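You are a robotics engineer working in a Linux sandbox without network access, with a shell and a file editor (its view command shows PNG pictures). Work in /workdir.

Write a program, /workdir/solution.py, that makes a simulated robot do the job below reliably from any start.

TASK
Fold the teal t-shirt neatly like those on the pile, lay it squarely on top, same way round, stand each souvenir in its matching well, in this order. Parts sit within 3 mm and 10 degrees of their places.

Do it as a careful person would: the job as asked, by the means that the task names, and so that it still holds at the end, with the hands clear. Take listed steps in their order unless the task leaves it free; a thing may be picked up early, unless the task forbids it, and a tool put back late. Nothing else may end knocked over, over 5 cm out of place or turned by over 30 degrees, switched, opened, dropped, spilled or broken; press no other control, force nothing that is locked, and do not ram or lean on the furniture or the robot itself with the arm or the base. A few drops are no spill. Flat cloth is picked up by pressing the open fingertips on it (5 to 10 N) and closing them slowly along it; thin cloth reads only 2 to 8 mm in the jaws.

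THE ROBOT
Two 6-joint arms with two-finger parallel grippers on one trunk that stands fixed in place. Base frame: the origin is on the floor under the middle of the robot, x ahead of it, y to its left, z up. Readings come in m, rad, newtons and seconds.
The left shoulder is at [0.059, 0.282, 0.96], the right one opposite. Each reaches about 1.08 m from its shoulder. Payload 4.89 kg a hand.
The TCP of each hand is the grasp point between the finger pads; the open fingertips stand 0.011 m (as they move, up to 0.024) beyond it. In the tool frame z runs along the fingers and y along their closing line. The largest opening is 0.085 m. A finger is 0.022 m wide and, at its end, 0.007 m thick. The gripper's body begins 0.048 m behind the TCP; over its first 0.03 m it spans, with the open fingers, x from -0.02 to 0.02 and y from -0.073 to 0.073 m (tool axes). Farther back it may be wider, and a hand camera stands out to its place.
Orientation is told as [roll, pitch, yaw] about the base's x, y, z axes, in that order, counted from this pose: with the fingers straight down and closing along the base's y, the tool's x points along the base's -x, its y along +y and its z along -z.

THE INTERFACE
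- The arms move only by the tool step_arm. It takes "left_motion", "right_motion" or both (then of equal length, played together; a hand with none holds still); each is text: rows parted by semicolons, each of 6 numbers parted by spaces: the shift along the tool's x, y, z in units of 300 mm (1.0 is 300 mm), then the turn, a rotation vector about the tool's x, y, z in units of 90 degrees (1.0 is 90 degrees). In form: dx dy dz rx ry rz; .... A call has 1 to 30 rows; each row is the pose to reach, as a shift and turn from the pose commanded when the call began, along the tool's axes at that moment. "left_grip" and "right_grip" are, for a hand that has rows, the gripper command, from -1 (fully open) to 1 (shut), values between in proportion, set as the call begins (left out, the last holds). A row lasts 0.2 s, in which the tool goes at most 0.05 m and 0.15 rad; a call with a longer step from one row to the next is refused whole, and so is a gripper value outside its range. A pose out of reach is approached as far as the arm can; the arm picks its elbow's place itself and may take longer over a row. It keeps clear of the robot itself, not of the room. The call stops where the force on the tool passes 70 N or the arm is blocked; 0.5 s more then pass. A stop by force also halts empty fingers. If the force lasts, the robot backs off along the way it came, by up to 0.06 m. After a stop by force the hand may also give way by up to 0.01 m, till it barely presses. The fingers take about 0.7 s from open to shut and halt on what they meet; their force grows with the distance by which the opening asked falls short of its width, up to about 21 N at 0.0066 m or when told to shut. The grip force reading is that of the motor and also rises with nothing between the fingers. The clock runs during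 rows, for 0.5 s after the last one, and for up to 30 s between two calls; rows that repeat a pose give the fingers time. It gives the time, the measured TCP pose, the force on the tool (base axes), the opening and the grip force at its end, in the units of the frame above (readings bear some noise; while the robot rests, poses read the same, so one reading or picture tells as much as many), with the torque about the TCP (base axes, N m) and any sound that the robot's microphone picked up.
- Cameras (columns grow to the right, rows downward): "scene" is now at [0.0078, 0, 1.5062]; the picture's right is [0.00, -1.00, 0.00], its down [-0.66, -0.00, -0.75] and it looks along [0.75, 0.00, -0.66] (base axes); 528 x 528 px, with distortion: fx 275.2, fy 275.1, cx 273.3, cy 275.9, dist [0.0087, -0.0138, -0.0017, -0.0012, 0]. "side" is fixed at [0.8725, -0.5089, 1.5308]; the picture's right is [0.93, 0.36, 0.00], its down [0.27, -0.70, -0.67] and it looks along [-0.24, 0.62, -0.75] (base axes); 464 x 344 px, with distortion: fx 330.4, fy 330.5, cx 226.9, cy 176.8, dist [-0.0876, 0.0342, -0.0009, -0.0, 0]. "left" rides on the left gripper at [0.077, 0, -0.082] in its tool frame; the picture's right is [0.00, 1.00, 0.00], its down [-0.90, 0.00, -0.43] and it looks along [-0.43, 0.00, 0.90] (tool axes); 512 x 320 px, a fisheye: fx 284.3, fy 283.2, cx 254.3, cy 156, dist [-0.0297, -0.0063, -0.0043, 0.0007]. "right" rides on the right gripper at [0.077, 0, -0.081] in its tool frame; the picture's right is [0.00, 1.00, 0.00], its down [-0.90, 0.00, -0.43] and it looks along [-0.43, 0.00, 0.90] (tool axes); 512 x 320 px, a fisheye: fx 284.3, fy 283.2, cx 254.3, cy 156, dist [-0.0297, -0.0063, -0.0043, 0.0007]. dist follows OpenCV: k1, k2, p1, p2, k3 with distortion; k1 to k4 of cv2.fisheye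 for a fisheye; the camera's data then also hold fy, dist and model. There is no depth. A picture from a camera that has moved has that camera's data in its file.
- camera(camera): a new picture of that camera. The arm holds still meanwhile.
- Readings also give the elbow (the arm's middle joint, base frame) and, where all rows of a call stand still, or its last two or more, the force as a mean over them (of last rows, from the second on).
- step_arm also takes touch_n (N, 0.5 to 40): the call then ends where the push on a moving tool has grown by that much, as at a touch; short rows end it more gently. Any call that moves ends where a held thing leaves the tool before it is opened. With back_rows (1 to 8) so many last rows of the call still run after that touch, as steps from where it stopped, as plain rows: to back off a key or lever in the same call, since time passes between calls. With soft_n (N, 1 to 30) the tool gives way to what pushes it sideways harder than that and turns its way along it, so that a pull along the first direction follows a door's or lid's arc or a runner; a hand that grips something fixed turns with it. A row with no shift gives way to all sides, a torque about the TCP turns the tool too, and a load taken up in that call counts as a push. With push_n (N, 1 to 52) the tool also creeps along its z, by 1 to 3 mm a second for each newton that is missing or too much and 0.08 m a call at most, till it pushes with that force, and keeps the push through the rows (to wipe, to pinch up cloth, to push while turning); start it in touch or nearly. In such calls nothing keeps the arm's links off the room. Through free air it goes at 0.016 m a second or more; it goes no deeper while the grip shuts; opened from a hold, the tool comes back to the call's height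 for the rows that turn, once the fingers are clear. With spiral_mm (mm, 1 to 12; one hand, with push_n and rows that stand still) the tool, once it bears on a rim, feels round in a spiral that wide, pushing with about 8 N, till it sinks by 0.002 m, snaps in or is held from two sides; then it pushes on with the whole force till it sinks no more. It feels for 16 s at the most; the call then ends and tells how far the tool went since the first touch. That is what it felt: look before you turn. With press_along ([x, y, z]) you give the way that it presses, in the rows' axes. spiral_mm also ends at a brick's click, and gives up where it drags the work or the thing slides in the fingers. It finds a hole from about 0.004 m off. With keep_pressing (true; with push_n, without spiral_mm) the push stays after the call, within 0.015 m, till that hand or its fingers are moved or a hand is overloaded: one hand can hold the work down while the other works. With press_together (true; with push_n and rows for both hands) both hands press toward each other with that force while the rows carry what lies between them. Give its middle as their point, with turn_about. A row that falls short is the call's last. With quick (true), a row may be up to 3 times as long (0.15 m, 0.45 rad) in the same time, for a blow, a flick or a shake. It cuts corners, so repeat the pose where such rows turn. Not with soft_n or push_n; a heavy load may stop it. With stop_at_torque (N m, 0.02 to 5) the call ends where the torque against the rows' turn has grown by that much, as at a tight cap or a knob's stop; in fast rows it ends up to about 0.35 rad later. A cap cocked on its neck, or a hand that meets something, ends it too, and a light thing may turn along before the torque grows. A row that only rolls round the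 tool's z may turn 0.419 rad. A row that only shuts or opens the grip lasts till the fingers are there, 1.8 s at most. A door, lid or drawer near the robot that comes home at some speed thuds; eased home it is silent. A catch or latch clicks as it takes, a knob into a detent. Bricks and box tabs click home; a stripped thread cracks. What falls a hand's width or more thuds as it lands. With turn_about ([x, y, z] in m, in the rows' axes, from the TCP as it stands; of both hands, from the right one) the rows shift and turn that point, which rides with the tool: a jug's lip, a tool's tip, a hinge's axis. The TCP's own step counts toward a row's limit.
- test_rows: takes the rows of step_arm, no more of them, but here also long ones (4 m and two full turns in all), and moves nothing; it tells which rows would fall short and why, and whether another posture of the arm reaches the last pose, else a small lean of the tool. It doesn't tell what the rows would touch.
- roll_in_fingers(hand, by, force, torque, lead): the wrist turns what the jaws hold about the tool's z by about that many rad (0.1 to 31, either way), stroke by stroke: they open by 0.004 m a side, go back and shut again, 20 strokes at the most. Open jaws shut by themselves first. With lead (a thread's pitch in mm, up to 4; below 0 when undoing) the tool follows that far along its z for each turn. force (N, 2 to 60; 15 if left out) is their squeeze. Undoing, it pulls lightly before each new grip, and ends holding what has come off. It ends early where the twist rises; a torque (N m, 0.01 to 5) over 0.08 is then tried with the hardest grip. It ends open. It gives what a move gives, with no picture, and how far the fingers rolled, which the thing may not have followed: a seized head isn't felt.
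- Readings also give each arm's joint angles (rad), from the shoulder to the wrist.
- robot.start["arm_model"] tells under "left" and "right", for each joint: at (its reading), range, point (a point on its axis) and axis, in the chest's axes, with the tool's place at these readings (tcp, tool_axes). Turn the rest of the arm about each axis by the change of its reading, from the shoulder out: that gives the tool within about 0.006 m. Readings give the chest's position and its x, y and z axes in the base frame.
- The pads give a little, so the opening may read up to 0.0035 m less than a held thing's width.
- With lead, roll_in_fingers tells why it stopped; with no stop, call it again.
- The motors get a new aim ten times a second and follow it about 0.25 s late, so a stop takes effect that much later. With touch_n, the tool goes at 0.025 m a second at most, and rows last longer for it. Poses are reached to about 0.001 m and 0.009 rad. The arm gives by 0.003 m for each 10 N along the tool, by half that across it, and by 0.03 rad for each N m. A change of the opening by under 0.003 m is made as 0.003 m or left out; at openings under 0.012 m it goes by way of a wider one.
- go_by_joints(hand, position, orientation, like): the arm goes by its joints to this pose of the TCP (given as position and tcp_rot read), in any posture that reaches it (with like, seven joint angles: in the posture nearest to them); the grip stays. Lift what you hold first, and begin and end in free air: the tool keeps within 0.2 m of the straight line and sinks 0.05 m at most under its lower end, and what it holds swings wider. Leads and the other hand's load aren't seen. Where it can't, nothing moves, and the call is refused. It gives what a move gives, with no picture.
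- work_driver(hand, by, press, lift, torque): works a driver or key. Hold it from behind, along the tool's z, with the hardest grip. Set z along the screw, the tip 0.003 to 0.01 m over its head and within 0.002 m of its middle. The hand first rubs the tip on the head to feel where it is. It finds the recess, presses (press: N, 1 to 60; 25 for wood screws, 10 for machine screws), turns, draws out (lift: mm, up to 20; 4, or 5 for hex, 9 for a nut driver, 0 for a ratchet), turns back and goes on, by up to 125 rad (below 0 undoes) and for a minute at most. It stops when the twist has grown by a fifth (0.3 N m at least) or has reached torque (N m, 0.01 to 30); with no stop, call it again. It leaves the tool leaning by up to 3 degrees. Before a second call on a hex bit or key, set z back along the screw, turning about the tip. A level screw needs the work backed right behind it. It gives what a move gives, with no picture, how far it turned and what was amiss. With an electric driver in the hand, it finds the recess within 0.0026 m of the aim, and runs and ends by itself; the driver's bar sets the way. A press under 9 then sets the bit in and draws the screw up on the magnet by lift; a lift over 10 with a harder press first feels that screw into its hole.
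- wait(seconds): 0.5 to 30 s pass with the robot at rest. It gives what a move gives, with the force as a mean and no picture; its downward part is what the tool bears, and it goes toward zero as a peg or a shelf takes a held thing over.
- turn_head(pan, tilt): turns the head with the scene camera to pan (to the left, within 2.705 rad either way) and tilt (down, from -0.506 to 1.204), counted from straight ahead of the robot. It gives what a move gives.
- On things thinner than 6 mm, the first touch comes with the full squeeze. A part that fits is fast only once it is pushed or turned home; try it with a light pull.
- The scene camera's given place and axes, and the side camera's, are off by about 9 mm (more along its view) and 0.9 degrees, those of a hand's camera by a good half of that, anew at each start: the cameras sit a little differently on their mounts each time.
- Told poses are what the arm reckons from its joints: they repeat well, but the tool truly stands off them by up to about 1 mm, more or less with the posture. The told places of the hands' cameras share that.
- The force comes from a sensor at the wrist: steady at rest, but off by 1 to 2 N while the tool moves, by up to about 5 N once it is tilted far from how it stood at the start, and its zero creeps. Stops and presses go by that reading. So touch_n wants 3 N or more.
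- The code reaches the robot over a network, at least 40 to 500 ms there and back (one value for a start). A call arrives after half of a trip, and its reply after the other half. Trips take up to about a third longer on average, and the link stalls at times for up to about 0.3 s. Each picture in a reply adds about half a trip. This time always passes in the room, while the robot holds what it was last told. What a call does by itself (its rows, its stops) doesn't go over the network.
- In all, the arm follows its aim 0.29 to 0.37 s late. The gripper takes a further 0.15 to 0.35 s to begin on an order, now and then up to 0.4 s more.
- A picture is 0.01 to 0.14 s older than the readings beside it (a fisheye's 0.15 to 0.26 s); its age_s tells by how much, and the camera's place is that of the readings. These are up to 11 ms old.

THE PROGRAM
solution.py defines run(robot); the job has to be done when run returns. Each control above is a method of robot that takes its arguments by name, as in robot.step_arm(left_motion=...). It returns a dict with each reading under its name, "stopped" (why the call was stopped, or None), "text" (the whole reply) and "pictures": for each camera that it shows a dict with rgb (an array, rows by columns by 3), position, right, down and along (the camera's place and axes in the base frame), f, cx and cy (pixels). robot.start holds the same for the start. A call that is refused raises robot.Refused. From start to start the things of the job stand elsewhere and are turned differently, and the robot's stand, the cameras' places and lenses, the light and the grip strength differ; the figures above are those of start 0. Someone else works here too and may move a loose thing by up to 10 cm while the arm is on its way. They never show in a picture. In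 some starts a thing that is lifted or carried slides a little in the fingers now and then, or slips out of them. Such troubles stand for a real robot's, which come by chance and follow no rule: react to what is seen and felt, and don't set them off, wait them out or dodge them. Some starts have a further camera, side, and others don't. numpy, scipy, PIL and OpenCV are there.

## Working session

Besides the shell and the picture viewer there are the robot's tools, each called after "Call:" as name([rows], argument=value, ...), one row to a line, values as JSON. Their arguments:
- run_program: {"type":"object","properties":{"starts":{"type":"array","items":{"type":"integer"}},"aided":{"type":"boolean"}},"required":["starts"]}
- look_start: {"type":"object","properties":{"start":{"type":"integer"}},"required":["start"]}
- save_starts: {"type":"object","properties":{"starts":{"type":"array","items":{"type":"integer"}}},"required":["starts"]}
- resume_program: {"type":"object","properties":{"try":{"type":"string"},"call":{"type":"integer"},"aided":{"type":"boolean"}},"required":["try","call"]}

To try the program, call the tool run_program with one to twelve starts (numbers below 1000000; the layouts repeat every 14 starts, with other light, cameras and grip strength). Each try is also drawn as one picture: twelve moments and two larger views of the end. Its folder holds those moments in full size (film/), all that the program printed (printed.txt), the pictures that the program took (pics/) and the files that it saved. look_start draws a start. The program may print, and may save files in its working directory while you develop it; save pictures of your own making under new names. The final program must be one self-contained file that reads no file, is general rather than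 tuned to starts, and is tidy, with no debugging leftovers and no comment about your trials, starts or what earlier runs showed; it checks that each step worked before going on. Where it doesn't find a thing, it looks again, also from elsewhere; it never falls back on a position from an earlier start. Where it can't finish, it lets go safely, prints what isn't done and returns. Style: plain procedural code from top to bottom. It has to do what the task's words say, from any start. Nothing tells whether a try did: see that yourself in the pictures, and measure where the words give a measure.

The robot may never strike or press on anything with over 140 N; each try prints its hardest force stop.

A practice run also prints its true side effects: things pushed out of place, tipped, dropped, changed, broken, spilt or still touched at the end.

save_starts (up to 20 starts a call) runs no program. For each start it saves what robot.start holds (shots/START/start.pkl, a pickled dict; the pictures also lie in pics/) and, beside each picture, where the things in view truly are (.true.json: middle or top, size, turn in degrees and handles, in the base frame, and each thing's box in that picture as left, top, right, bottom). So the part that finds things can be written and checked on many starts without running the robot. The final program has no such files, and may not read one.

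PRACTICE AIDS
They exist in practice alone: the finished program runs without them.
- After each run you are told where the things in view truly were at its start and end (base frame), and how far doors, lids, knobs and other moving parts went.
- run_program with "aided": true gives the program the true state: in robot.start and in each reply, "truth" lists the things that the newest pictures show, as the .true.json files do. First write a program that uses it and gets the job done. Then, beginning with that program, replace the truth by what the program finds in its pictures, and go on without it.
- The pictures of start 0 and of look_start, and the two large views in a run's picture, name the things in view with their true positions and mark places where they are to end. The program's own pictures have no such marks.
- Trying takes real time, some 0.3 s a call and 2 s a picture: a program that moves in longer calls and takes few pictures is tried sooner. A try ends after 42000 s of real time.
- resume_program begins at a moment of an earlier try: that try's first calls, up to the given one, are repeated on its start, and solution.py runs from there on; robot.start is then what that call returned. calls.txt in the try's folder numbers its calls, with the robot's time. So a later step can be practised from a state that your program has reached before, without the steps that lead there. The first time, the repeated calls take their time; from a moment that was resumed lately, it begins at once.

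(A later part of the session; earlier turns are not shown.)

```bash
cd /workdir && cat src/g_fold.py src/z_dev.py dev/main_cloth.py dev/main_rigid.py dev/build.sh
```

```text
# ---------------------------------------------------------------- folding

SHIRT_LENGTH = 0.48


def arc(start, end, rise, shares):
    """Points of an arch from one place to another."""
    return [start + (end - start) * (1 - np.cos(np.pi * s)) / 2 + UP * rise * np.sin(np.pi * s) for s in shares]


def fold_hem(width):
    """Lay the shirt face down with the collar toward the robot, and turn the hem's corners in."""
    end = min(state['near'] + SHIRT_LENGTH - 0.01, 1.035)
    lay_away(SHIRT_LENGTH - 0.015, end, width, 0.5)
    views('laid')  #D
    if DEV.get('flat'): return release(HANDS)  #D
    radius = width / 2 - 0.095
    way = arc(vec(end, width / 2, 0.012), vec(end - 0.012, width / 2 - 2 * radius, 0.012), 0.8 * radius, (0.2, 0.4, 0.6, 0.8, 1))
    haul([both(x, height, 2 * y, inward, 0.55) for (x, y, height), inward in zip(way, np.linspace(0.55, 0.8, 5))], 0.1)
    release(HANDS, 0.025)


def strip_frame(points):
    """The middle of the far end of the shirt, the direction from there to the collar, and the one to the left of it."""
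    far = np.percentile(points[:, 0], 99)
    rows = [points[np.abs(points[:, 0] - far + back) < 0.004] for back in np.arange(0.02, 0.27, 0.02)]
    middles = np.array([(row[:, 0].mean(), (row[:, 1].min() + row[:, 1].max()) / 2) for row in rows if len(row)])
    slope, offset = np.polyfit(middles[:, 0], middles[:, 1], 1)
    along = -unit(vec(1, slope, 0))
    return vec(far, offset + slope * far, 0), along, np.cross(along, UP)


def turn_in(spots, lines, across):
    """Pinch the cloth at spots and turn it over lines (hand -> point), which run square to `across`."""
    poses = {hand: pinch_pose(hand, spot, np.cross(across, UP), 0.045) for hand, spot in spots.items()}
    hover(poses, 0.045)
    if pinch(poses):
        return release(spots)
    steps = [{} for _ in range(5)]
    for hand, spot in spots.items():
        radius = (spot - lines[hand]) @ across
        way = arc(level(spot, TABLE + 0.008), level(spot - 2 * radius * across, TABLE + 0.012), 0.85 * abs(radius), (0.2, 0.4, 0.6, 0.8, 1))
        for step, tip, roll in zip(steps, way, (0.15, 0.3, 0.45, 0.55, 0.55)):
            step[hand] = tips_at(tip, spin(np.cross(UP, across) * roll * np.sign(radius)) @ poses[hand][1])
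    haul(steps, 0.12)
    views('turned')  #D
    release(spots, 0.025)


def fold_sides():
    """Turn the sleeves in, so that the shirt becomes a strip."""
    for _ in range(1 if DEV.get('flat') else 2):
        points = cloth_points(look_at_cloth())
        views('sides')  #D
        end, along, left = strip_frame(points)
        down_it, aside = (points - end) @ along, (points - end) @ left
        spots, lines = {}, {}
        for hand in HANDS:
            out = aside * SIDE[hand]
            if out.max() > 0.125:
                where = np.average(down_it[out > 0.125], weights=(out[out > 0.125] - 0.12) ** 2)
                edge = min(out[np.abs(down_it - where) < 0.01].max(), 0.19)
                spots[hand] = end + along * where + left * SIDE[hand] * (edge - 0.012)
                lines[hand] = end + left * SIDE[hand] * 0.103
                log('side', hand, 'most', out.max(), 'at', where, edge)  #D
        if not spots:
            return points
        turn_in(spots, lines, left)
    return cloth_points(look_at_cloth())


def fold_half(points):
    """Bring the strip's far end over to the collar."""
    end, along, left = strip_frame(points)
    down_it, aside = (points - end) @ along, (points - end) @ left
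    spots = {hand: end + along * 0.018 + left * SIDE[hand] * ((aside * SIDE[hand])[down_it < 0.04].max() - 0.015) for hand in HANDS}
    poses = {hand: pinch_pose(hand, spot, heading(outward(hand, spot)), 0.05) for hand, spot in spots.items()}
    log('half', end, along, 'length', down_it.max(), spots)  #D
    hover(poses, 0.05)
    if pinch(poses):
        raise Setback('cannot pinch the hem')
    way = 2 * (SHIRT_LENGTH - FOLDED[0] - 0.018) - 0.01
    ways = {hand: arc(level(spot, TABLE + 0.012), level(spot + along * way, TABLE + 0.02), 0.36 * way, np.linspace(0.12, 1, 8))
            for hand, spot in spots.items()}
    haul([{hand: held_at(hand, ways[hand][k], outward(hand, spots[hand]), 0.55) for hand in HANDS} for k in range(8)], 0.18)
    views('halved')  #D
    release(HANDS, 0.03)


def packet_outline(points):
    """The middle of the packet's far edge, the direction from there to the robot's side, its length and its width."""
    angle = wrap(np.radians(cv2.minAreaRect(points[:, :2].astype(np.float32))[2]), np.pi / 2)
    along, left = -heading(angle), heading(angle + np.pi / 2)
    (first, last), (right_edge, left_edge) = (np.percentile(points @ way, (1, 99)) for way in (along, left))
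    return along * first + left * (right_edge + left_edge) / 2, along, last - first, left_edge - right_edge


def fetch_pile():
    """Draw the pile to where both hands reach it."""
    where = look_at_pile()
    home = state.setdefault('home', where)
    goal = vec(max(0.72, state['near'] + 0.125), -0.29, np.clip(home[2], 0, 0.3))
    for _ in range(3):
        if dist(where, goal) < 0.02 and abs(where[2] - goal[2]) < 0.1:
            break
        drag_pile(goal + vec(*unit(goal[:2] - where[:2]) * 0.02, 0.2 * (goal[2] - where[2])))
        where = look_at_pile()
        log('staged', where - goal)  #D


def lay_on_pile(points):
    """Take the packet by the ends of its fold and lay it on the pile, collar side up."""
    fold, along, length, width = packet_outline(points)
    log('packet', fold, along, length, width)  #D
    half, lean, pile = width / 2 - 0.02, 0.3, state['pile']

    def holding_fold(middle, yaw, tilt, gap=0.0):
        turn = spin(UP * yaw) @ spin(-LEFT * tilt)
        return {hand: tips_at(middle + heading(yaw + np.pi / 2) * SIDE[hand] * half, turn @ down(-SIDE[hand] * np.pi / 2, lean), gap)
                for hand in HANDS}

    yaw = bearing(-along)
    poses = holding_fold(level(fold + along * 0.006, TABLE + 0.004), yaw, 0, 0.055)
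    hover(poses, 0.055)
    [photo(h) for h in HANDS]  #D
    if pinch(poses):
        raise Setback('cannot pinch the fold')
    [photo(h) for h in HANDS]  #D
    haul([holding_fold(level(fold + along * back, TABLE + height), yaw, 0) for back, height in ((0.02, 0.08), (0.08, 0.2), (0.1, 0.28))], 0.15)
    views('packet')  #D

    def over_pile(ahead, height, tilt):
        return holding_fold(placed(vec(ahead, 0, height), pile, PILE_TOP), pile[2], tilt)

    near, far = -FOLDED[0] / 2 + 0.008, FOLDED[0] / 2
    haul([over_pile(0.0, 0.27, 0.7), over_pile(far + 0.02, 0.27, 1.1)], 0.15, settle=3)
    views('over')  #D
    haul([over_pile(far + 0.02, 0.225, 1.1), over_pile(0.02, 0.135, 0.95)], 0.12)
    views('laying')  #D
    haul([over_pile(near + 0.03, 0.035, 0.85), over_pile(near, 0.015, 0.85)], 0.12)
    views('lain')  #D
    grip({hand: 0.03 for hand in HANDS}, 2)
    move({hand: [over_pile(near - 0.04, 0.025, 0.85)[hand], over_pile(near - 0.06, 0.1, 0.6)[hand]] for hand in HANDS}, 0.12)


# ---------------------------------------------------------------- dev hooks
import pickle, time, traceback
DEV = dict(n=0, tag='', truth={}, t0=time.time())
def log(*a):
    with open('log.txt', 'a') as f: print('[%.1f|%d]' % (state['reading']['t'], time.time() - DEV['t0']), *[np.round(x, 4).tolist() if isinstance(x, (np.ndarray, float, np.floating)) else x for x in a], file=f)
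def tag(t):
    DEV['tag'] = t; log('==', t)
def check_reply(r, paths, done):
    keys = ('_mean force', '_position', '_tcp_rot', '_force', '_torque', '_width', '_joint', '_elbow', 'chest', 'head pan', 'joints allow')
    nt = [l for l in r['text'].split('\n') if not (any(k in l[:26] for k in keys) or l.startswith('t: '))]
    for h, p in paths.items():
        e, a = np.linalg.norm(measured(h)[0] - p[-1][0]), angle_between(measured(h)[1], p[-1][1])
        if done and (e > 0.005 or a > 0.04): log('   off', h, e, a, force(h))
    if nt or r['stopped'] or not done: log('   !!', done, (r['stopped'] or '')[:90], [x[:170] for x in nt if x != r['stopped']])
_call = call
def call(control, **arguments):
    r = _call(control, **arguments)
    if control == 'camera':
        DEV['last'] = r.get('truth') or []
        DEV['truth'].update({(t['name'].split()[-1] if 'folded' not in t['name'] else 'pile'): t for t in DEV['last'][::-1]})
    return r
def keep(camera, picture):
    DEV['n'] += 1
    pickle.dump(dict(picture, truth=DEV['last'], mount=dict(state['mount']), state={k: v for k, v in state['reading'].items() if k not in ('pictures', 'truth', 'text', 'arm_model')}), open('s%03d_%s_%s.pkl' % (DEV['n'], DEV['tag'], camera), 'wb'))
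def compare(name):
    t = DEV['truth'].get(name); w = state[name]['where'] if name in SOUVENIRS else state[name]
    extra = ['misfit %.2f' % (state[name]['misfit'] * 1000), '' if state[name]['rest'] is UPRIGHT else 'LYING'] if name in SOUVENIRS else []
    if t and name == 'pile': t = max([x for x in DEV['last'] if 'folded' in x['name']] or [t], key=lambda x: x['centre'][2])
    if t: log('  see', name, w, 'err', np.round((w[:2] - t['centre'][:2]) * 1000, 1), round(float(np.degrees(wrap(w[2] - np.radians(t.get('yaw', 0)), np.pi / 2))), 1), 'tilt', t.get('tilt'), *extra)
    else: log('  see', name, w, *extra)
def inspect(hand, name):
    photo(hand); t, s = DEV['truth'].get(name), DEV['truth'].get('stand')
    if t and s:
        w = placed(vec(*SOUVENIRS[name]['well'], 0), vec(*s['centre'][:2], np.radians(s['yaw'])), 0)
        log('  true', name, np.array(t['centre']) - w, t.get('yaw'), s['yaw'], 'tilt', t.get('tilt'), 'in tool', measured(hand)[1].T @ (t['centre'] - measured(hand)[0]))
def views(t):
    old = DEV['tag']; DEV['tag'] = old + '-' + t
    photo('scene'); s = DEV['truth'].get('t-shirt') or {}
    if DEV.get('side', True):
        try: photo('side')
        except Exception: DEV['side'] = False
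    log('  view', t, {k: v for k, v in s.items() if k in ('own_corners', 'neck', 'size', 'centre', 'top_z', 'lies_open', 'yaw')})
    DEV['tag'] = old
def true_corner(p):
    s = DEV['truth'].get('t-shirt')
    if s and 'own_corners' in s:
        C = np.array(s['own_corners']); i = int(np.argmin(np.hypot(*(C[:, :2] - p[:2]).T))); log('  nearest corner', i, C[i] - p)

def run(robot):
    state.update(robot=robot, reading=robot.start, mount={}, table_colour={}, seated=[], heap=[])
    state['aim'] = {hand: measured(hand) for hand in HANDS}
    try: job()
    except Exception as e:
        log(traceback.format_exc()); print('FAILED', DEV['tag'], repr(e))
def put_down():
    hands = [hand for hand in HANDS if holds(hand)]
    if hands:
        move({hand: [raised(hand, aim(hand), TABLE + 0.15), both(0.8, 0.15, 0.2, 0.6, 0.5)[hand], both(0.8, 0.05, 0.2, 0.6, 0.5)[hand]] for hand in hands})
    release(HANDS)
def job():
    tag('calib')
    move({h: (vec(0.66, 0.3 * SIDE[h], 1.08), down(0, 0.5)) for h in HANDS}, 0.35, 1.3, settle=2)
    for h in HANDS:
        e, ok = mount_error(photo(h), opening(h)); state['mount'][h] = e
    state['near'], state['left'] = table_edges(photo('scene')); log('edges scene', state['near'], state['left'])
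    state['heap'] = np.unique(np.round(cloth_points(look_at_cloth(y=-0.1))[:, :2] / 0.016), axis=0) * 0.016
    tag('survey'); survey(list(SOUVENIRS) + ['stand'])
    home = state['stand']; goal = vec(0.93, max(0.355, home[1]), home[2])
    tag('clear'); clear_lane(goal, 0.29); slide_stand(goal, 0.02); state['heap'] = []
    LP = [0.5346, 0.6668, 0.5821, 0.556, 0.683, 0.5193, 0.5957, 0.5092, 0.6646, 0.629, 0.5397, 0.6048]
    k = int(np.argmin(np.abs(np.array(LP) - state['robot'].start['left_position'][0]))); DEV['flat'] = k % 2
    for attempt in range(2):
        try:
            tag('rope'); width = take_hem()
            if not shows_print(): break
            log('PRINT SHOWS'); print('print shows'); return
        except Setback as e:
            log('SETBACK', e); print(DEV['tag'], e); views('setback')
            if DEV['tag'] != 'rope': return
            put_down()
    else: return
    tag('foldhem'); fold_hem(width)
    if DEV['flat']:
        for where in (0.365, 0.05):
            tag('flat'); points = cloth_points(look_at_cloth()); views('flat')
            if where > 0.3: end, along, left = strip_frame(points)
            down_it, aside = (points - end) @ along, (points - end) @ left
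            spots = {h: end + along * where + left * SIDE[h] * (min((aside * SIDE[h])[np.abs(down_it - where) < 0.01].max(), 0.19) - 0.012) for h in HANDS}
            log('spots', spots); turn_in(spots, {h: end + left * SIDE[h] * (0.103 if where > 0.3 else 0.098) for h in HANDS}, left)
    tag('sides'); points = fold_sides()
    tag('half'); fold_half(points)
    points = cloth_points(look_at_cloth(0.72)); views('packet')
    tag('fetch'); fetch_pile()
    tag('lay'); lay_on_pile(points)
    tag('result'); look_at_cloth(0.72, -0.25); views('result')
    print('done', state['reading']['t'])

def run(robot):
    state.update(robot=robot, reading=robot.start, mount={}, table_colour={}, seated=[], heap=[])
    state['aim'] = {hand: measured(hand) for hand in HANDS}
    try: job()
    except Exception as e:
        log(traceback.format_exc()); print('FAILED', repr(e))
def job():
    tag('calib')
    move({h: (vec(0.66, 0.3 * SIDE[h], 1.08), down(0, 0.5)) for h in HANDS}, 0.35, 1.3, settle=2)
    for h in HANDS:
        e, ok = mount_error(photo(h), opening(h)); state['mount'][h] = e; log(h, e, ok.mean())
    state['near'], state['left'] = table_edges(photo('scene')); log('edges scene', state['near'], state['left'])
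    tag('pile')
    try:
        home = look_at_pile().copy()
        goal = vec(0.73, max(home[1] - 0.06, min(home[1], -0.66)), max(home[2], 0.0) if home[2] < 0.3 else 0.1); home[1] = max(home[1] - 0.22, -0.75)
        drag_pile(goal); look_at_pile(); log('drag error', state['pile'] - goal)
        tag('pileback'); log('back', push_pile(home, PILE_TOP), state['pile'] - home)
    except Exception as e: log('PILE FAILED', traceback.format_exc())
    tag('survey'); survey(list(SOUVENIRS) + ['stand'])
    rng = np.random.default_rng(int(state['stand'][0] * 1e5))
    for name in rng.choice(['tower', 'vase', 'pawn', 'house'], 2, replace=False):
        tag('topple-' + name)
        try:
            spots = free_spots(name, np.arange(state['near'] + 0.08, 0.85, 0.03), np.arange(0.0, 0.36, 0.03), (rng.uniform(0.65, 0.85), rng.uniform(0.1, 0.36)), UPRIGHT, [rng.uniform(-3, 3)])
            plan = plan_carry(name, spots); pick = plan and take(name, plan)
            if not pick: continue
            put = carried(pick, frame_of(name, state[name]), frame_of(name, plan['spot'])); hand = plan['hand']
            bring(hand, name, put)
            for a in rng.permutation([0.85, -0.85]):
                P = (put[0] + UP * 0.012, put[1] @ spin(LEFT * a))
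                if reachable(hand, *P): break
            move({hand: P}, 0.15); let_go(hand, 0.06); relocate(name, hand)
        except Setback as e: log('topple failed', e)
    for name in SOUVENIRS:
        tag('seat-' + name)
        try: seat(name)
        except Setback as e: print(e); log(e)
    travel({h: rest_pose(h) for h in HANDS}, 0.9)
    print('seated', state['seated'], state['reading']['t'])
#!/bin/bash
# dev/build.sh MAIN : dev build
cd /workdir; cat src/[a-y]_*.py src/z_dev.py "$@" > solution.py; python3 -c "import ast;ast.parse(open('/workdir/solution.py').read())"
```

```bash
cd /workdir && sed -n 55,100p src/d_carry.py; cat dev/fake2.py dev/load.py dev/looks.py dev/onpile.py
```

```text
                (-0.045, 0.04, 0.02))
    fingers = [(x * half, s * (gap / 2 + y * out), z) for z, out, half in sections
               for s in (-1, 1) for x in (-1, 0, 1) for y in (0, 0.5, 1)]
    body = [(x, y, -0.06) for x in (-0.035, 0, 0.035) for y in (-0.04, 0, 0.04)]
    camera = [(x, y, z) for x, z in ((0.059, -0.07), (0.095, -0.088), (0.082, -0.117), (0.077, -0.079))
              for y in (-0.02, 0, 0.02)]
    return np.array(fingers + body + camera)


def obstacles(skip):
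    """What stands on the table, as rows of x, y, yaw, half length, half width and top."""
    rows = [(*state['stand'], STAND_SIZE[0] / 2, STAND_SIZE[1] / 2, STAND_TOP)] if skip != 'stand' else []
    for name in SOUVENIRS:
        if name != skip:
            shape = resting(name, state[name]['rest'])[0]
            low, high = shape.min(axis=0), shape.max(axis=0)
            middle = placed((low + high) / 2, state[name]['where'], 0)
            rows.append((*middle[:2], state[name]['where'][2], *(high - low)[:2] / 2, state[name]['floor'] + high[2]))
    return np.array(rows + [(x, y, 0, 0.008, 0.008, TABLE + 0.022) for x, y in state['heap']])


def room(points, boxes):
    """How far the points stay clear of the boxes and of the table."""
    x, y = points[:, :1] - boxes[:, 0], points[:, 1:2] - boxes[:, 1]
    cos, sin = np.cos(boxes[:, 2]), np.sin(boxes[:, 2])
    beside = np.maximum(np.abs(x * cos + y * sin) - boxes[:, 3], np.abs(y * cos - x * sin) - boxes[:, 4])
    return min(np.maximum(beside, 2.5 * (points[:, 2:] - boxes[:, 5])).min(), 2.5 * (points[:, 2].min() - TABLE))


def frame_of(name, spot):
    """Origin and axes of a souvenir at a spot."""
    return level(spot['where'], spot['floor'] + resting(name, spot['rest'])[1]), spin(UP * spot['where'][2]) @ spot['rest']


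def middle_of(name, spot):
    origin, axes = frame_of(name, spot)
    return origin + axes @ np.mean(SOUVENIRS[name]['shape'], axis=0)


def carried(pose, before, after):
    """Where a pose gets to when it rides with a frame from `before` to `after`."""
    turn = after[1] @ before[1].T
    return after[0] + turn @ (pose[0] - before[0]), turn @ pose[1]


def grasps(name):
"""Kinematic stand-in: checks rows and reach of the cloth moves."""
import sys; sys.path.insert(0,'/workdir/dev')
exec(open('/workdir/dev/load.py').read())
class Fake:
    class Refused(Exception): pass
    def __init__(s):
        s.pose={h:rest_pose(h) for h in HANDS}; s.r={'t':0.0,'stopped':None,'text':''}; s.bad=[]
        for h in HANDS: s.r[h+'_grip_width']=0.085; s.r[h+'_gripper_force']=0
        s.sync()
    def sync(s):
        for h in HANDS:
            p,R=s.pose[h]; s.r[h+'_position']=list(p); s.r[h+'_tcp_rot']=list(Rotation.from_matrix(R@FINGERS_DOWN).as_euler('xyz'))
            w=s.r[h+'_grip_width']; low=(p+R[:,2]*tip_depth(w))[2]-0.011*abs(R[2,0])-abs(R[2,1])*(w/2+0.004)
            s.r[h+'_force']=[0,0,max(0,TABLE+0.002-low)*3300]
            if low<TABLE-0.005: s.bad.append((s.r['t'],h,'deep',round(low,4)))
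    def step_arm(s,**kw):
        s.r=dict(s.r); way={}
        for h in HANDS:
            if h+'_motion' not in kw: continue
            rows=np.array([[float(x) for x in row.split()] for row in kw[h+'_motion'].split(';')]); n=len(rows); assert n<=30
            p0,R0=last=s.pose[h]; k=3 if kw.get('quick') else 1; way[h]=[]
            for row in rows:
                p=p0+R0@row[:3]*0.3; R=R0@spin(row[3:]*np.pi/2)
                assert np.linalg.norm(p-last[0])<=0.0501*k and angle_between(last[1],R)<=0.1501*k,(h,row)
                last=(p,R); way[h].append(last)
                if not reachable(h,p,R,0.8135): s.bad.append((round(s.r['t'],1),DEV['tag'],h,np.round(p,3).tolist(),np.round(posture(h,p,R),3).tolist()))
            s.pose[h]=last
            if h+'_grip' in kw: s.r[h+'_grip_width']=max(0.003,(1-kw[h+'_grip'])/2*0.085)
        for i in range(n):
            P={h:(way[h][i] if h in way else s.pose[h]) for h in HANDS}
            H={h:P[h][0]+np.vstack([hand_hull(s.r[h+'_grip_width']),[(x,y,z) for x in(-.04,0,.04) for y in (-.04,0,.04) for z in (-.1,-.14,-.18,-.24)]])@P[h][1].T for h in HANDS}
            d=np.linalg.norm(H['left'][:,None]-H['right'][None],axis=2).min()
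            if d<0.025: s.bad.append((round(s.r['t'],1),DEV['tag'],'close',round(d,3)))
        s.r['t']+=n*0.2+0.7; s.sync(); return s.r
DEV={'tag':''}
def tag(t): DEV['tag']=t; print('%.0f'%state['reading']['t'],t,end=' | ')
def views(t): pass
def true_corner(p): pass
def check_reply(*a): pass
def photo(c): return None
def poly(P):
    im=np.zeros((700,700),np.uint8); cv2.fillPoly(im,[np.round((np.array(P)-[0.3,-0.7])/0.002).astype(np.int32)],1)
    return np.c_[np.argwhere(im)[:,::-1]*0.002+[0.3,-0.7],np.zeros(int(im.sum()))]
shape=[None]
def cloth_points(p,box=WORK_AREA,z=0):
    P=poly(shape[0]); return P[(P[:,0]>box[0])&(P[:,0]<box[1])&(P[:,1]>box[2])&(P[:,1]<box[3])]
_release=release
def release(*a):
    if nxt: shape[0]=nxt.pop(0)
    _release(*a)
for near,tip,yaw in ((0.545,(0.87,-0.06),0.0),(0.6,(0.72,-0.28),0.3),(0.6,(0.87,-0.28),0.0)):
    R=Fake(); state.update(robot=R,reading=R.r,near=near,aim=dict(R.pose)); M=MIDDLE
    shape[0]=[tip,(tip[0]+0.1,tip[1]-0.1),(tip[0]-0.1,tip[1]-0.1)]
    nxt=[[(0.83,0.26),(0.88,0),(0.84,-0.25),(0.72,0)],[(near+.42,0.28),(near+.42,-0.3),(near+0.24,-0.18),(near+0.12,-0.19),(near+0.2,0.1)],[(near+.42,0.15),(near+.42,-0.19),(near+0.07,-0.18),(near+0.07,0.14)]]
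    tag('hem'); w=take_hem()
    tag('foldhem'); fold_hem(0.31); e=min(near+.47,1.035)+0.01
    shape[0]=[(e,M+.1),(e,M-.1),(e-.25,M-.175),(e-.3,M-.22),(e-.42,M-.2),(e-.48,M),(e-.42,M+.2),(e-.3,M+.22),(e-.25,M+.175)]
    nxt=[[(e,M+.1),(e,M-.1),(e-.48,M-.105),(e-.48,M+.105)]]
    tag('sides'); P=fold_sides()
    tag('half'); fold_half(P)
    shape[0]=[(e-.24,M+.107),(e-.24,M-.107),(e-.48,M-.107),(e-.48,M+.107)]
    P=cloth_points(look_at_cloth(0.72)); state['pile']=vec(0.725,-0.29,yaw)
    tag('lay'); lay_on_pile(P); tag('result'); look_at_cloth(0.72,-0.25); tag('end'); print()
    seen=set()
    for b in R.bad:
        if b[:3] not in seen: print('  ',b)
        seen.add(b[:3])
"""exec the src sections into one namespace for offline tests"""
import glob, pickle, os, sys, json, re, time
sys.path.insert(0, '/workdir/dev')
from show import tile
for f in sorted(glob.glob('/workdir/src/[a-y]_*.py')): exec(compile(open(f).read(), f, 'exec'))
def log(*a): pass
def reset(): state.update(mount={}, table_colour={}, seated=[], due=[], heap=[])
def tool_of(st, h):
    r, p, y = st[h + '_tcp_rot']; return np.array(st[h + '_position']), down(y, -p, r)
def pic(f):
    p = pickle.load(open(f, 'rb')); cam = f[:-4].split('_')[-1]
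    q = prepared(cam, dict(p), tool_of(p['state'], cam) if cam in HANDS else None); q['cam'] = cam; q['file'] = f
    q['T'] = {t['name'].split()[-1] if 'folded' not in t['name'] else 'pile': t for t in (p.get('truth') or [])[::-1]}
    return q
def files(run, pat): return [f for f in sorted(glob.glob('/workdir/runs/%s/s[0-9]*.pkl' % run)) if re.search(pat, os.path.basename(f))]
def save(ims, cols): cv2.imwrite('/workdir/v/a.png', tile(ims, cols)[..., ::-1])
np.set_printoptions(precision=4, suppress=True, linewidth=170)
reset()
def fused(ps, box, step=0.002, z=TABLE + 0.003):
    """colour top view from the best picture per place; x up, y left"""
    best = out = None
    for p in ps:
        ch = [top_view(p, p['rgb'][..., c], box, step, z) for c in range(3)]; places = ch[0][1]
        im = np.stack([c[0] for c in ch], -1)
        w = top_view(p, ~own_fingers(p) * 1.0, box, step, z)[0] ** 4 / np.linalg.norm(places - p['position'], axis=-1)
        if best is None: best, out = w, im
        else: out = np.where((w > best)[..., None], im, out); best = np.maximum(best, w)
    return np.ascontiguousarray(np.clip(out[::-1, ::-1] * 1.15, 0, 255).astype(np.uint8))
def px(p, box, step=0.002): return int((box[3] - p[1]) / step), int((box[1] - p[0]) / step)
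def looks(run, pat):
    """pairs of pictures taken by look_at_cloth"""
    fs = files(run, pat + '_(left|right)'); out = []
    for a, b in zip(fs, fs[1:]):
        if a.endswith('left.pkl') and b.endswith('right.pkl') and int(os.path.basename(b)[1:4]) == int(os.path.basename(a)[1:4]) + 1:
            if pickle.load(open(a, 'rb'))['state']['left_position'][2] > 1.0: out.append((a, b))
    return out
def load_look(pair):
    reset(); ps = []
    for f in pair:
        state['mount'] = pickle.load(open(f, 'rb'))['mount']; ps.append(pic(f))
    return ps
def drawn(ps, box, step=0.002, label=''):
    im = fused(ps, box, step); T = ps[-1]['T'].get('t-shirt') or ps[0]['T'].get('t-shirt')
    if T and 'own_corners' in T:
        for i, c in enumerate(T['own_corners'] + [T['neck']]): cv2.putText(im, '0123n'[i], tuple(np.array(px(c, box, step)) + (-4, 4)), 0, 0.4, (255, 0, 255), 1)
    cv2.putText(im, label or ps[0]['file'].split('start')[-1][:-9], (3, 12), 0, 0.42, (255, 0, 0), 1)
    return im
"""looks.py RUNS PATTERN BOX STEP COLS [slice]"""
exec(open('/workdir/dev/load.py').read())
box=eval(sys.argv[3]); step=float(sys.argv[4]); ims=[]
for r in sys.argv[1].split(','):
    for d in sorted(glob.glob('/workdir/runs/'+r),key=lambda d:(d.split('_start')[0],int(d.split('start')[-1]))):
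        L=looks(os.path.basename(d),sys.argv[2])
        if len(sys.argv)>6: L=eval('L['+sys.argv[6]+']')
        for pair in L: ims.append(drawn(load_look(pair),box,step))
save(ims,int(sys.argv[5])); print(len(ims))
"""onpile.py RUNS [pattern]: final top views in the pile's frame with the pile's rectangle"""
exec(open('/workdir/dev/load.py').read())
ims=[]
for r in sys.argv[1].split(','):
  for d in sorted(glob.glob('/workdir/runs/'+r),key=lambda d:(d.split('_start')[0],int(d.split('start')[-1]))):
    run=os.path.basename(d); fs=files(run,(sys.argv[2] if len(sys.argv)>2 else 'result')+'_right')
    if not fs: continue
    L=[l for l in open(d+'/log.txt') if 'see pile' in l]
    before=[l for l in open(d+'/log.txt').read().split('== lay')[0].split('\n') if 'see pile' in l][-1]
    w=np.array(eval(re.search(r'pile (\[.*?\])',before).group(1))); m=re.search(r'err (\[.*?\]) (\S+)',before)
    if m: w=w-np.r_[np.array(eval(m.group(1)))/1000,np.radians(float(m.group(2)))]
    p=load_look([fs[0]])[0]; step=0.001
    a,b=np.mgrid[0.19:-0.19:-step,0.17:-0.17:-step]
    uv=project(p,placed(np.stack([a,b,0*a],-1),w,0.79)).astype(np.float32)
    im=np.clip(cv2.remap(p['rgb'],uv[...,0],uv[...,1],cv2.INTER_CUBIC)*1.25,0,255).astype(np.uint8)
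    P=lambda x,y:(int((0.17-y)/step),int((0.19-x)/step))
    cv2.rectangle(im,P(0.122,0.1075),P(-0.122,-0.1075),(255,255,255),1); cv2.rectangle(im,P(0.137,0.1225),P(-0.137,-0.1225),(255,0,0),1)
    T=p['T'].get('t-shirt'); out=[]
    if T:
        for i,c in enumerate(T['own_corners']+[T['neck']]):
            q=spin(-UP*w[2])@(np.array(c)-level(w,0)); out.append(q.round(3).tolist()); cv2.putText(im,'0123n'[i],tuple(np.array(P(*q[:2]))+(-4,4)),0,0.45,(255,0,255),1)
        print(run,'h0',out[0],'h1',out[1],'n',out[4],'top',T['top_z'])
    cv2.putText(im,run,(3,12),0,0.45,(255,0,0),1); ims.append(im)
save(ims,4)
```

```bash
cd /workdir && ls runs | tail -30; ls runs/014_start2 | head -80; cat runs/014_start2/log.txt | tail -70
```

```text
012_start3
012_start4
012_start5
012_start6
012_start7
012_start9
013_start0
013_start1
013_start10
013_start11
013_start2
013_start3
013_start4
013_start5
013_start6
013_start7
013_start8
013_start9
014_start0
014_start1
014_start10
014_start11
014_start2
014_start3
014_start4
014_start5
014_start6
014_start7
014_start8
014_start9
calls.txt
film
film.png
log.txt
pics
printed.txt
s001_calib_left.pkl
s002_calib_right.pkl
s003_calib_scene.pkl
s004_calib_left.pkl
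s005_calib_right.pkl
s006_survey_left.pkl
s007_clear_left.pkl
s008_clear_left.pkl
s009_clear_left.pkl
s010_clear_left.pkl
s011_clear_left.pkl
s012_clear_left.pkl
s013_clear_left.pkl
s014_clear_left.pkl
s015_clear_left.pkl
s016_clear_left.pkl
s017_clear_left.pkl
s018_clear_left.pkl
s019_rope_left.pkl
s020_rope_right.pkl
s021_rope_right.pkl
s022_rope-hang_scene.pkl
s023_rope-hang_side.pkl
s024_rope_left.pkl
s025_rope_right.pkl
s026_rope-rope_scene.pkl
s027_rope-rope_side.pkl
s028_rope_left.pkl
s029_rope_right.pkl
s030_rope-taut_scene.pkl
s031_rope-taut_side.pkl
s032_spread_left.pkl
s033_spread_right.pkl
s034_spread-spread_scene.pkl
s035_spread-spread_side.pkl
s036_hem_left.pkl
s037_hem_right.pkl
s038_hem-taut_scene.pkl
s039_hem-taut_side.pkl
s040_hem_scene.pkl
s041_foldhem-laid_scene.pkl
s042_foldhem-laid_side.pkl
s043_sides_left.pkl
s044_sides_right.pkl
s045_sides-sides_scene.pkl
s046_sides-sides_side.pkl
s047_sides-turned_scene.pkl
s048_sides-turned_side.pkl
s049_sides_left.pkl
s050_sides_right.pkl
s051_sides-sides_scene.pkl
s052_sides-sides_side.pkl
s053_half-halved_scene.pkl
s054_half-halved_side.pkl
s055_half_left.pkl
s056_half_right.pkl
s057_half-packet_scene.pkl
s058_half-packet_side.pkl
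s059_fetch_right.pkl
s060_fetch_right.pkl
s061_lay_left.pkl
s062_lay_right.pkl
s063_lay_left.pkl
s064_lay_right.pkl
s065_lay-packet_scene.pkl
s066_lay-packet_side.pkl
s067_lay-over_scene.pkl
s068_lay-over_side.pkl
s069_lay-laying_scene.pkl
s070_lay-laying_side.pkl
s071_lay-lain_scene.pkl
s072_lay-lain_side.pkl
s073_result_left.pkl
s074_result_right.pkl
[231.9|1893] closed {'left': (0.0049, 13.9, 23.2), 'right': (0.0035, 12.8, 6.1)}
[233.2|1934] lifted {'left': 0.0049, 'right': 0.0027}
[238.4|2044] before taut 0.2895 [-1.0, -0.8, -0.1] [-1.3, 0.2, -1.2]
[240.3|2079]    !! False stopped in row 5 (right hand): the force on the tool changed by as much as was asked; the  []
[240.3|2079] taut 0.3146 [-0.9, -2.2, -0.1] [-1.1, 2.0, -1.1] 0.0049 0.0027
[240.3|2097]   view taut {'centre': [0.718, -0.002, 1.057], 'top_z': 1.291, 'own_corners': [[0.696, 0.142, 1.262], [0.686, -0.189, 1.267], [0.683, -0.2, 0.912], [0.69, 0.125, 0.918]], 'lies_open': 0.12, 'neck': [0.714, 0.021, 0.836]}
[240.3|2108] print 0.0
[240.3|2108] == foldhem
[249.8|2307]   view laid {'centre': [0.822, -0.001, 0.746], 'top_z': 0.773, 'own_corners': [[1.004, 0.135, 0.75], [0.997, -0.18, 0.762], [0.687, -0.234, 0.741], [0.684, 0.15, 0.757]], 'lies_open': 0.81, 'neck': [0.604, 0.024, 0.743]}
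[257.9|2550]    off left 0.0056 0.0088 [-0.3, -0.4, 0.6]
[260.2|2634] == sides
[263.1|2658]   view sides {'centre': [0.835, -0.007, 0.748], 'top_z': 0.792, 'own_corners': [[0.99, 0.028, 0.773], [0.979, -0.03, 0.764], [0.715, -0.229, 0.743], [0.712, 0.147, 0.757]], 'lies_open': 0.66, 'neck': [0.619, 0.029, 0.745]}
[263.1|2658] side left most 0.2071 at 0.3043 0.19
[263.1|2658] side right most 0.2309 at 0.2925 0.19
[270.6|2704] press [8.3, 3.0] [-0.7, -0.7]
[272.1|2754] press [8.3, 5.2] [-0.42, -2.275]
[278.6|3076]    off left 0.0072 0.0117 [-0.7, 0.2, 12.0]
[278.6|3076]    off right 0.0071 0.0081 [0.2, -0.1, 11.2]
[278.6|3076] closed {'left': (0.0051, 12.0, 14.9), 'right': (0.0049, 11.2, 3.5)}
[279.8|3136] lifted {'left': 0.0051, 'right': 0.0043}
[282.9|3319]   view turned {'centre': [0.835, -0.011, 0.751], 'top_z': 0.791, 'own_corners': [[0.988, 0.027, 0.772], [0.979, -0.027, 0.758], [0.739, -0.058, 0.756], [0.714, 0.007, 0.769]], 'lies_open': 0.44, 'neck': [0.62, 0.022, 0.742]}
[290.6|3495]   view sides {'centre': [0.835, -0.013, 0.751], 'top_z': 0.791, 'own_corners': [[0.988, 0.027, 0.772], [0.979, -0.027, 0.76], [0.733, -0.071, 0.76], [0.711, -0.006, 0.762]], 'lies_open': 0.45, 'neck': [0.621, 0.019, 0.742]}
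[290.6|3495] == half
[290.6|3495] half [1.042, -0.0271, 0.0] [-0.998, 0.0633, -0.0] length 0.4295 {'left': array([1.0280868 , 0.03782172, 0.        ]), 'right': array([ 1.01995002, -0.09036313,  0.        ])}
[297.7|3592]    off left 0.0108 0.0153 [-1.5, -1.4, 14.1]
[297.7|3592] press [13.2, 4.1] [-0.7, -0.7]
[299.1|3652]    off left 0.0092 0.015 [-1.8, -0.8, 12.2]
[299.1|3652]    off right 0.0054 0.0089 [-1.5, 0.4, 5.1]
[299.1|3652] press [11.3, 5.7] [1.295, -1.89]
[300.6|3714]    off left 0.0081 0.0134 [-0.8, -0.7, 11.1]
[300.6|3714]    off right 0.0058 0.0095 [-1.9, -0.2, 6.4]
[300.6|3714] press [10.2, 7.0] [2.625, -2.52]
[303.0|3820]    off right 0.0092 0.0163 [-1.7, 1.7, 9.7]
[303.0|3820] closed {'left': (0.0027, 4.8, 22.5), 'right': (0.0043, 9.7, 22.3)}
[304.2|3867] lifted {'left': 0.0027, 'right': 0.0043}
[309.3|4120]   view halved {'centre': [0.692, -0.014, 0.757], 'top_z': 0.793, 'own_corners': [[0.558, 0.07, 0.742], [0.58, -0.016, 0.742], [0.712, -0.072, 0.76], [0.696, -0.015, 0.755]], 'lies_open': 0.24, 'neck': [0.616, 0.024, 0.742]}
[316.6|4284]   view packet {'centre': [0.693, -0.014, 0.757], 'top_z': 0.793, 'own_corners': [[0.554, 0.055, 0.73], [0.571, -0.01, 0.742], [0.714, -0.072, 0.761], [0.697, -0.016, 0.755]], 'lies_open': 0.26, 'neck': [0.616, 0.024, 0.742]}
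[316.6|4284] == fetch
[324.9|4305] pile fit 0.0022 [0.8468, -0.6138, 0.446] 0.16030000150203705 False
[324.9|4305]   see pile [0.8467, -0.6138, 0.4458] err [-2.3, 1.2] 0.5 tilt 0
[329.5|4321]    !! False stopped in row 5 (right hand): the force on the tool changed by as much as was asked; the  []
[329.5|4321] drag [0.8467, -0.6138, 0.4458] [0.7127, -0.2714, 0.2708] rise -0.0006 [-0.9, -1.0, -0.1]
[333.7|4352] dragged [0.0009, -0.0007, -0.0045] [0.5, -3.4, 5.4]
[337.8|4379] pile fit 0.0021 [0.7164, -0.3041, 0.2806] 0.16130000352859497 False
[337.8|4379]   see pile [0.7166, -0.3042, 0.2849] err [-3.4, -0.2] 0.3 tilt 0
[337.8|4379] staged [-0.0034, -0.0142, -0.0151]
[337.8|4379] == lay
[337.8|4379] packet [0.7814, -0.0205, 0.0] [-0.9991, 0.0434, -0.0] 0.2262 0.2005
[344.7|4479]    off left 0.0068 0.0074 [-0.9, -0.3, 7.8]
[344.7|4479] press [7.3, 13.1] [-0.7, -0.7]
[346.1|4558]    off left 0.0068 0.0074 [-0.9, 0.0, 8.0]
[346.1|4558] press [7.5, 10.0] [-0.77, 1.26]
[349.4|4743]    off left 0.0109 0.0121 [-1.1, 0.4, 14.5]
[349.4|4743]    off right 0.0075 0.0053 [-3.3, -1.1, 18.0]
[349.4|4743] closed {'left': (0.0084, 14.5, 22.5), 'right': (0.0084, 18.0, 23.2)}
[350.9|4819]    off left 0.0109 0.0121 [-1.0, 0.3, 14.4]
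[350.9|4819]    off right 0.0075 0.0053 [-3.4, -1.1, 17.8]
[350.9|4819] closed {'left': (0.0084, 14.4, 22.8), 'right': (0.0084, 17.8, 23.3)}
[352.3|4892]    off left 0.0109 0.0121 [-1.0, 0.2, 14.1]
[352.3|4892]    off right 0.0075 0.0053 [-3.7, -1.0, 17.9]
[352.3|4892] closed {'left': (0.0084, 14.1, 22.8), 'right': (0.0084, 17.9, 22.7)}
[353.6|4958] lifted {'left': 0.0081, 'right': 0.0076}
[358.1|5221]   view packet {'centre': [0.677, -0.009, 0.941], 'top_z': 1.048, 'own_corners': [[0.683, 0.092, 0.773], [0.667, -0.097, 0.753], [0.673, -0.063, 0.959], [0.681, -0.008, 0.945]], 'lies_open': 0.08, 'neck': [0.697, 0.02, 0.856]}
[364.1|5443]   view over {'centre': [0.861, -0.257, 0.97], 'top_z': 1.071, 'own_corners': [[0.854, -0.173, 0.799], [0.887, -0.32, 0.777], [0.872, -0.315, 0.985], [0.871, -0.252, 0.974]], 'lies_open': 0.09, 'neck': [0.88, -0.221, 0.894]}
[368.1|5589]   view laying {'centre': [0.771, -0.283, 0.849], 'top_z': 0.938, 'own_corners': [[0.844, -0.16, 0.743], [0.892, -0.33, 0.742], [0.766, -0.345, 0.852], [0.757, -0.285, 0.839]], 'lies_open': 0.21, 'neck': [0.808, -0.242, 0.789]}
[372.1|5698]    off left 0.0053 0.0063 [-0.1, 0.1, 1.9]
[372.1|5734]   view lain {'centre': [0.684, -0.309, 0.793], 'top_z': 0.82, 'own_corners': [[0.813, -0.167, 0.781], [0.874, -0.343, 0.771], [0.681, -0.369, 0.788], [0.682, -0.309, 0.789]], 'lies_open': 0.34, 'neck': [0.752, -0.261, 0.789]}
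[375.2|5794]    off left 0.005 0.0104 [-0.4, -0.2, 0.9]
[377.4|5841] == result
[380.1|5858]   view result {'centre': [0.684, -0.309, 0.792], 'top_z': 0.817, 'own_corners': [[0.813, -0.166, 0.781], [0.874, -0.343, 0.771], [0.682, -0.369, 0.787], [0.682, -0.309, 0.789]], 'lies_open': 0.35, 'neck': [0.753, -0.261, 0.787]}
```

```bash
cd /workdir && python3 dev/onpile.py '014_*' && cp v/a.png v/b.png && python3 dev/looks.py '014_start2,014_start4,014_start10,014_start6' 'sides|half' '(0.48,1.12,-0.3,0.26)' 0.002 6
```

```text
014_start2 h0 [0.127, 0.107, 0.781] h1 [0.137, -0.08, 0.771] n [0.044, 0.032, 0.787] top 0.817
014_start3 h0 [0.121, 0.136, 0.742] h1 [0.104, -0.078, 0.783] n [0.038, 0.007, 0.787] top 0.816
014_start4 h0 [0.118, 0.101, 0.79] h1 [0.124, -0.08, 0.79] n [0.043, -0.0, 0.787] top 0.815
014_start7 h0 [0.145, 0.15, 0.745] h1 [0.109, -0.083, 0.781] n [0.042, 0.028, 0.788] top 0.82
014_start8 h0 [0.113, 0.108, 0.781] h1 [0.097, -0.14, 0.748] n [0.066, 0.058, 0.797] top 0.823
014_start9 h0 [0.089, 0.103, 0.752] h1 [0.116, -0.148, 0.748] n [0.056, -0.009, 0.791] top 0.813
014_start10 h0 [0.138, 0.084, 0.775] h1 [0.133, -0.046, 0.785] n [0.039, -0.004, 0.791] top 0.822
11
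```

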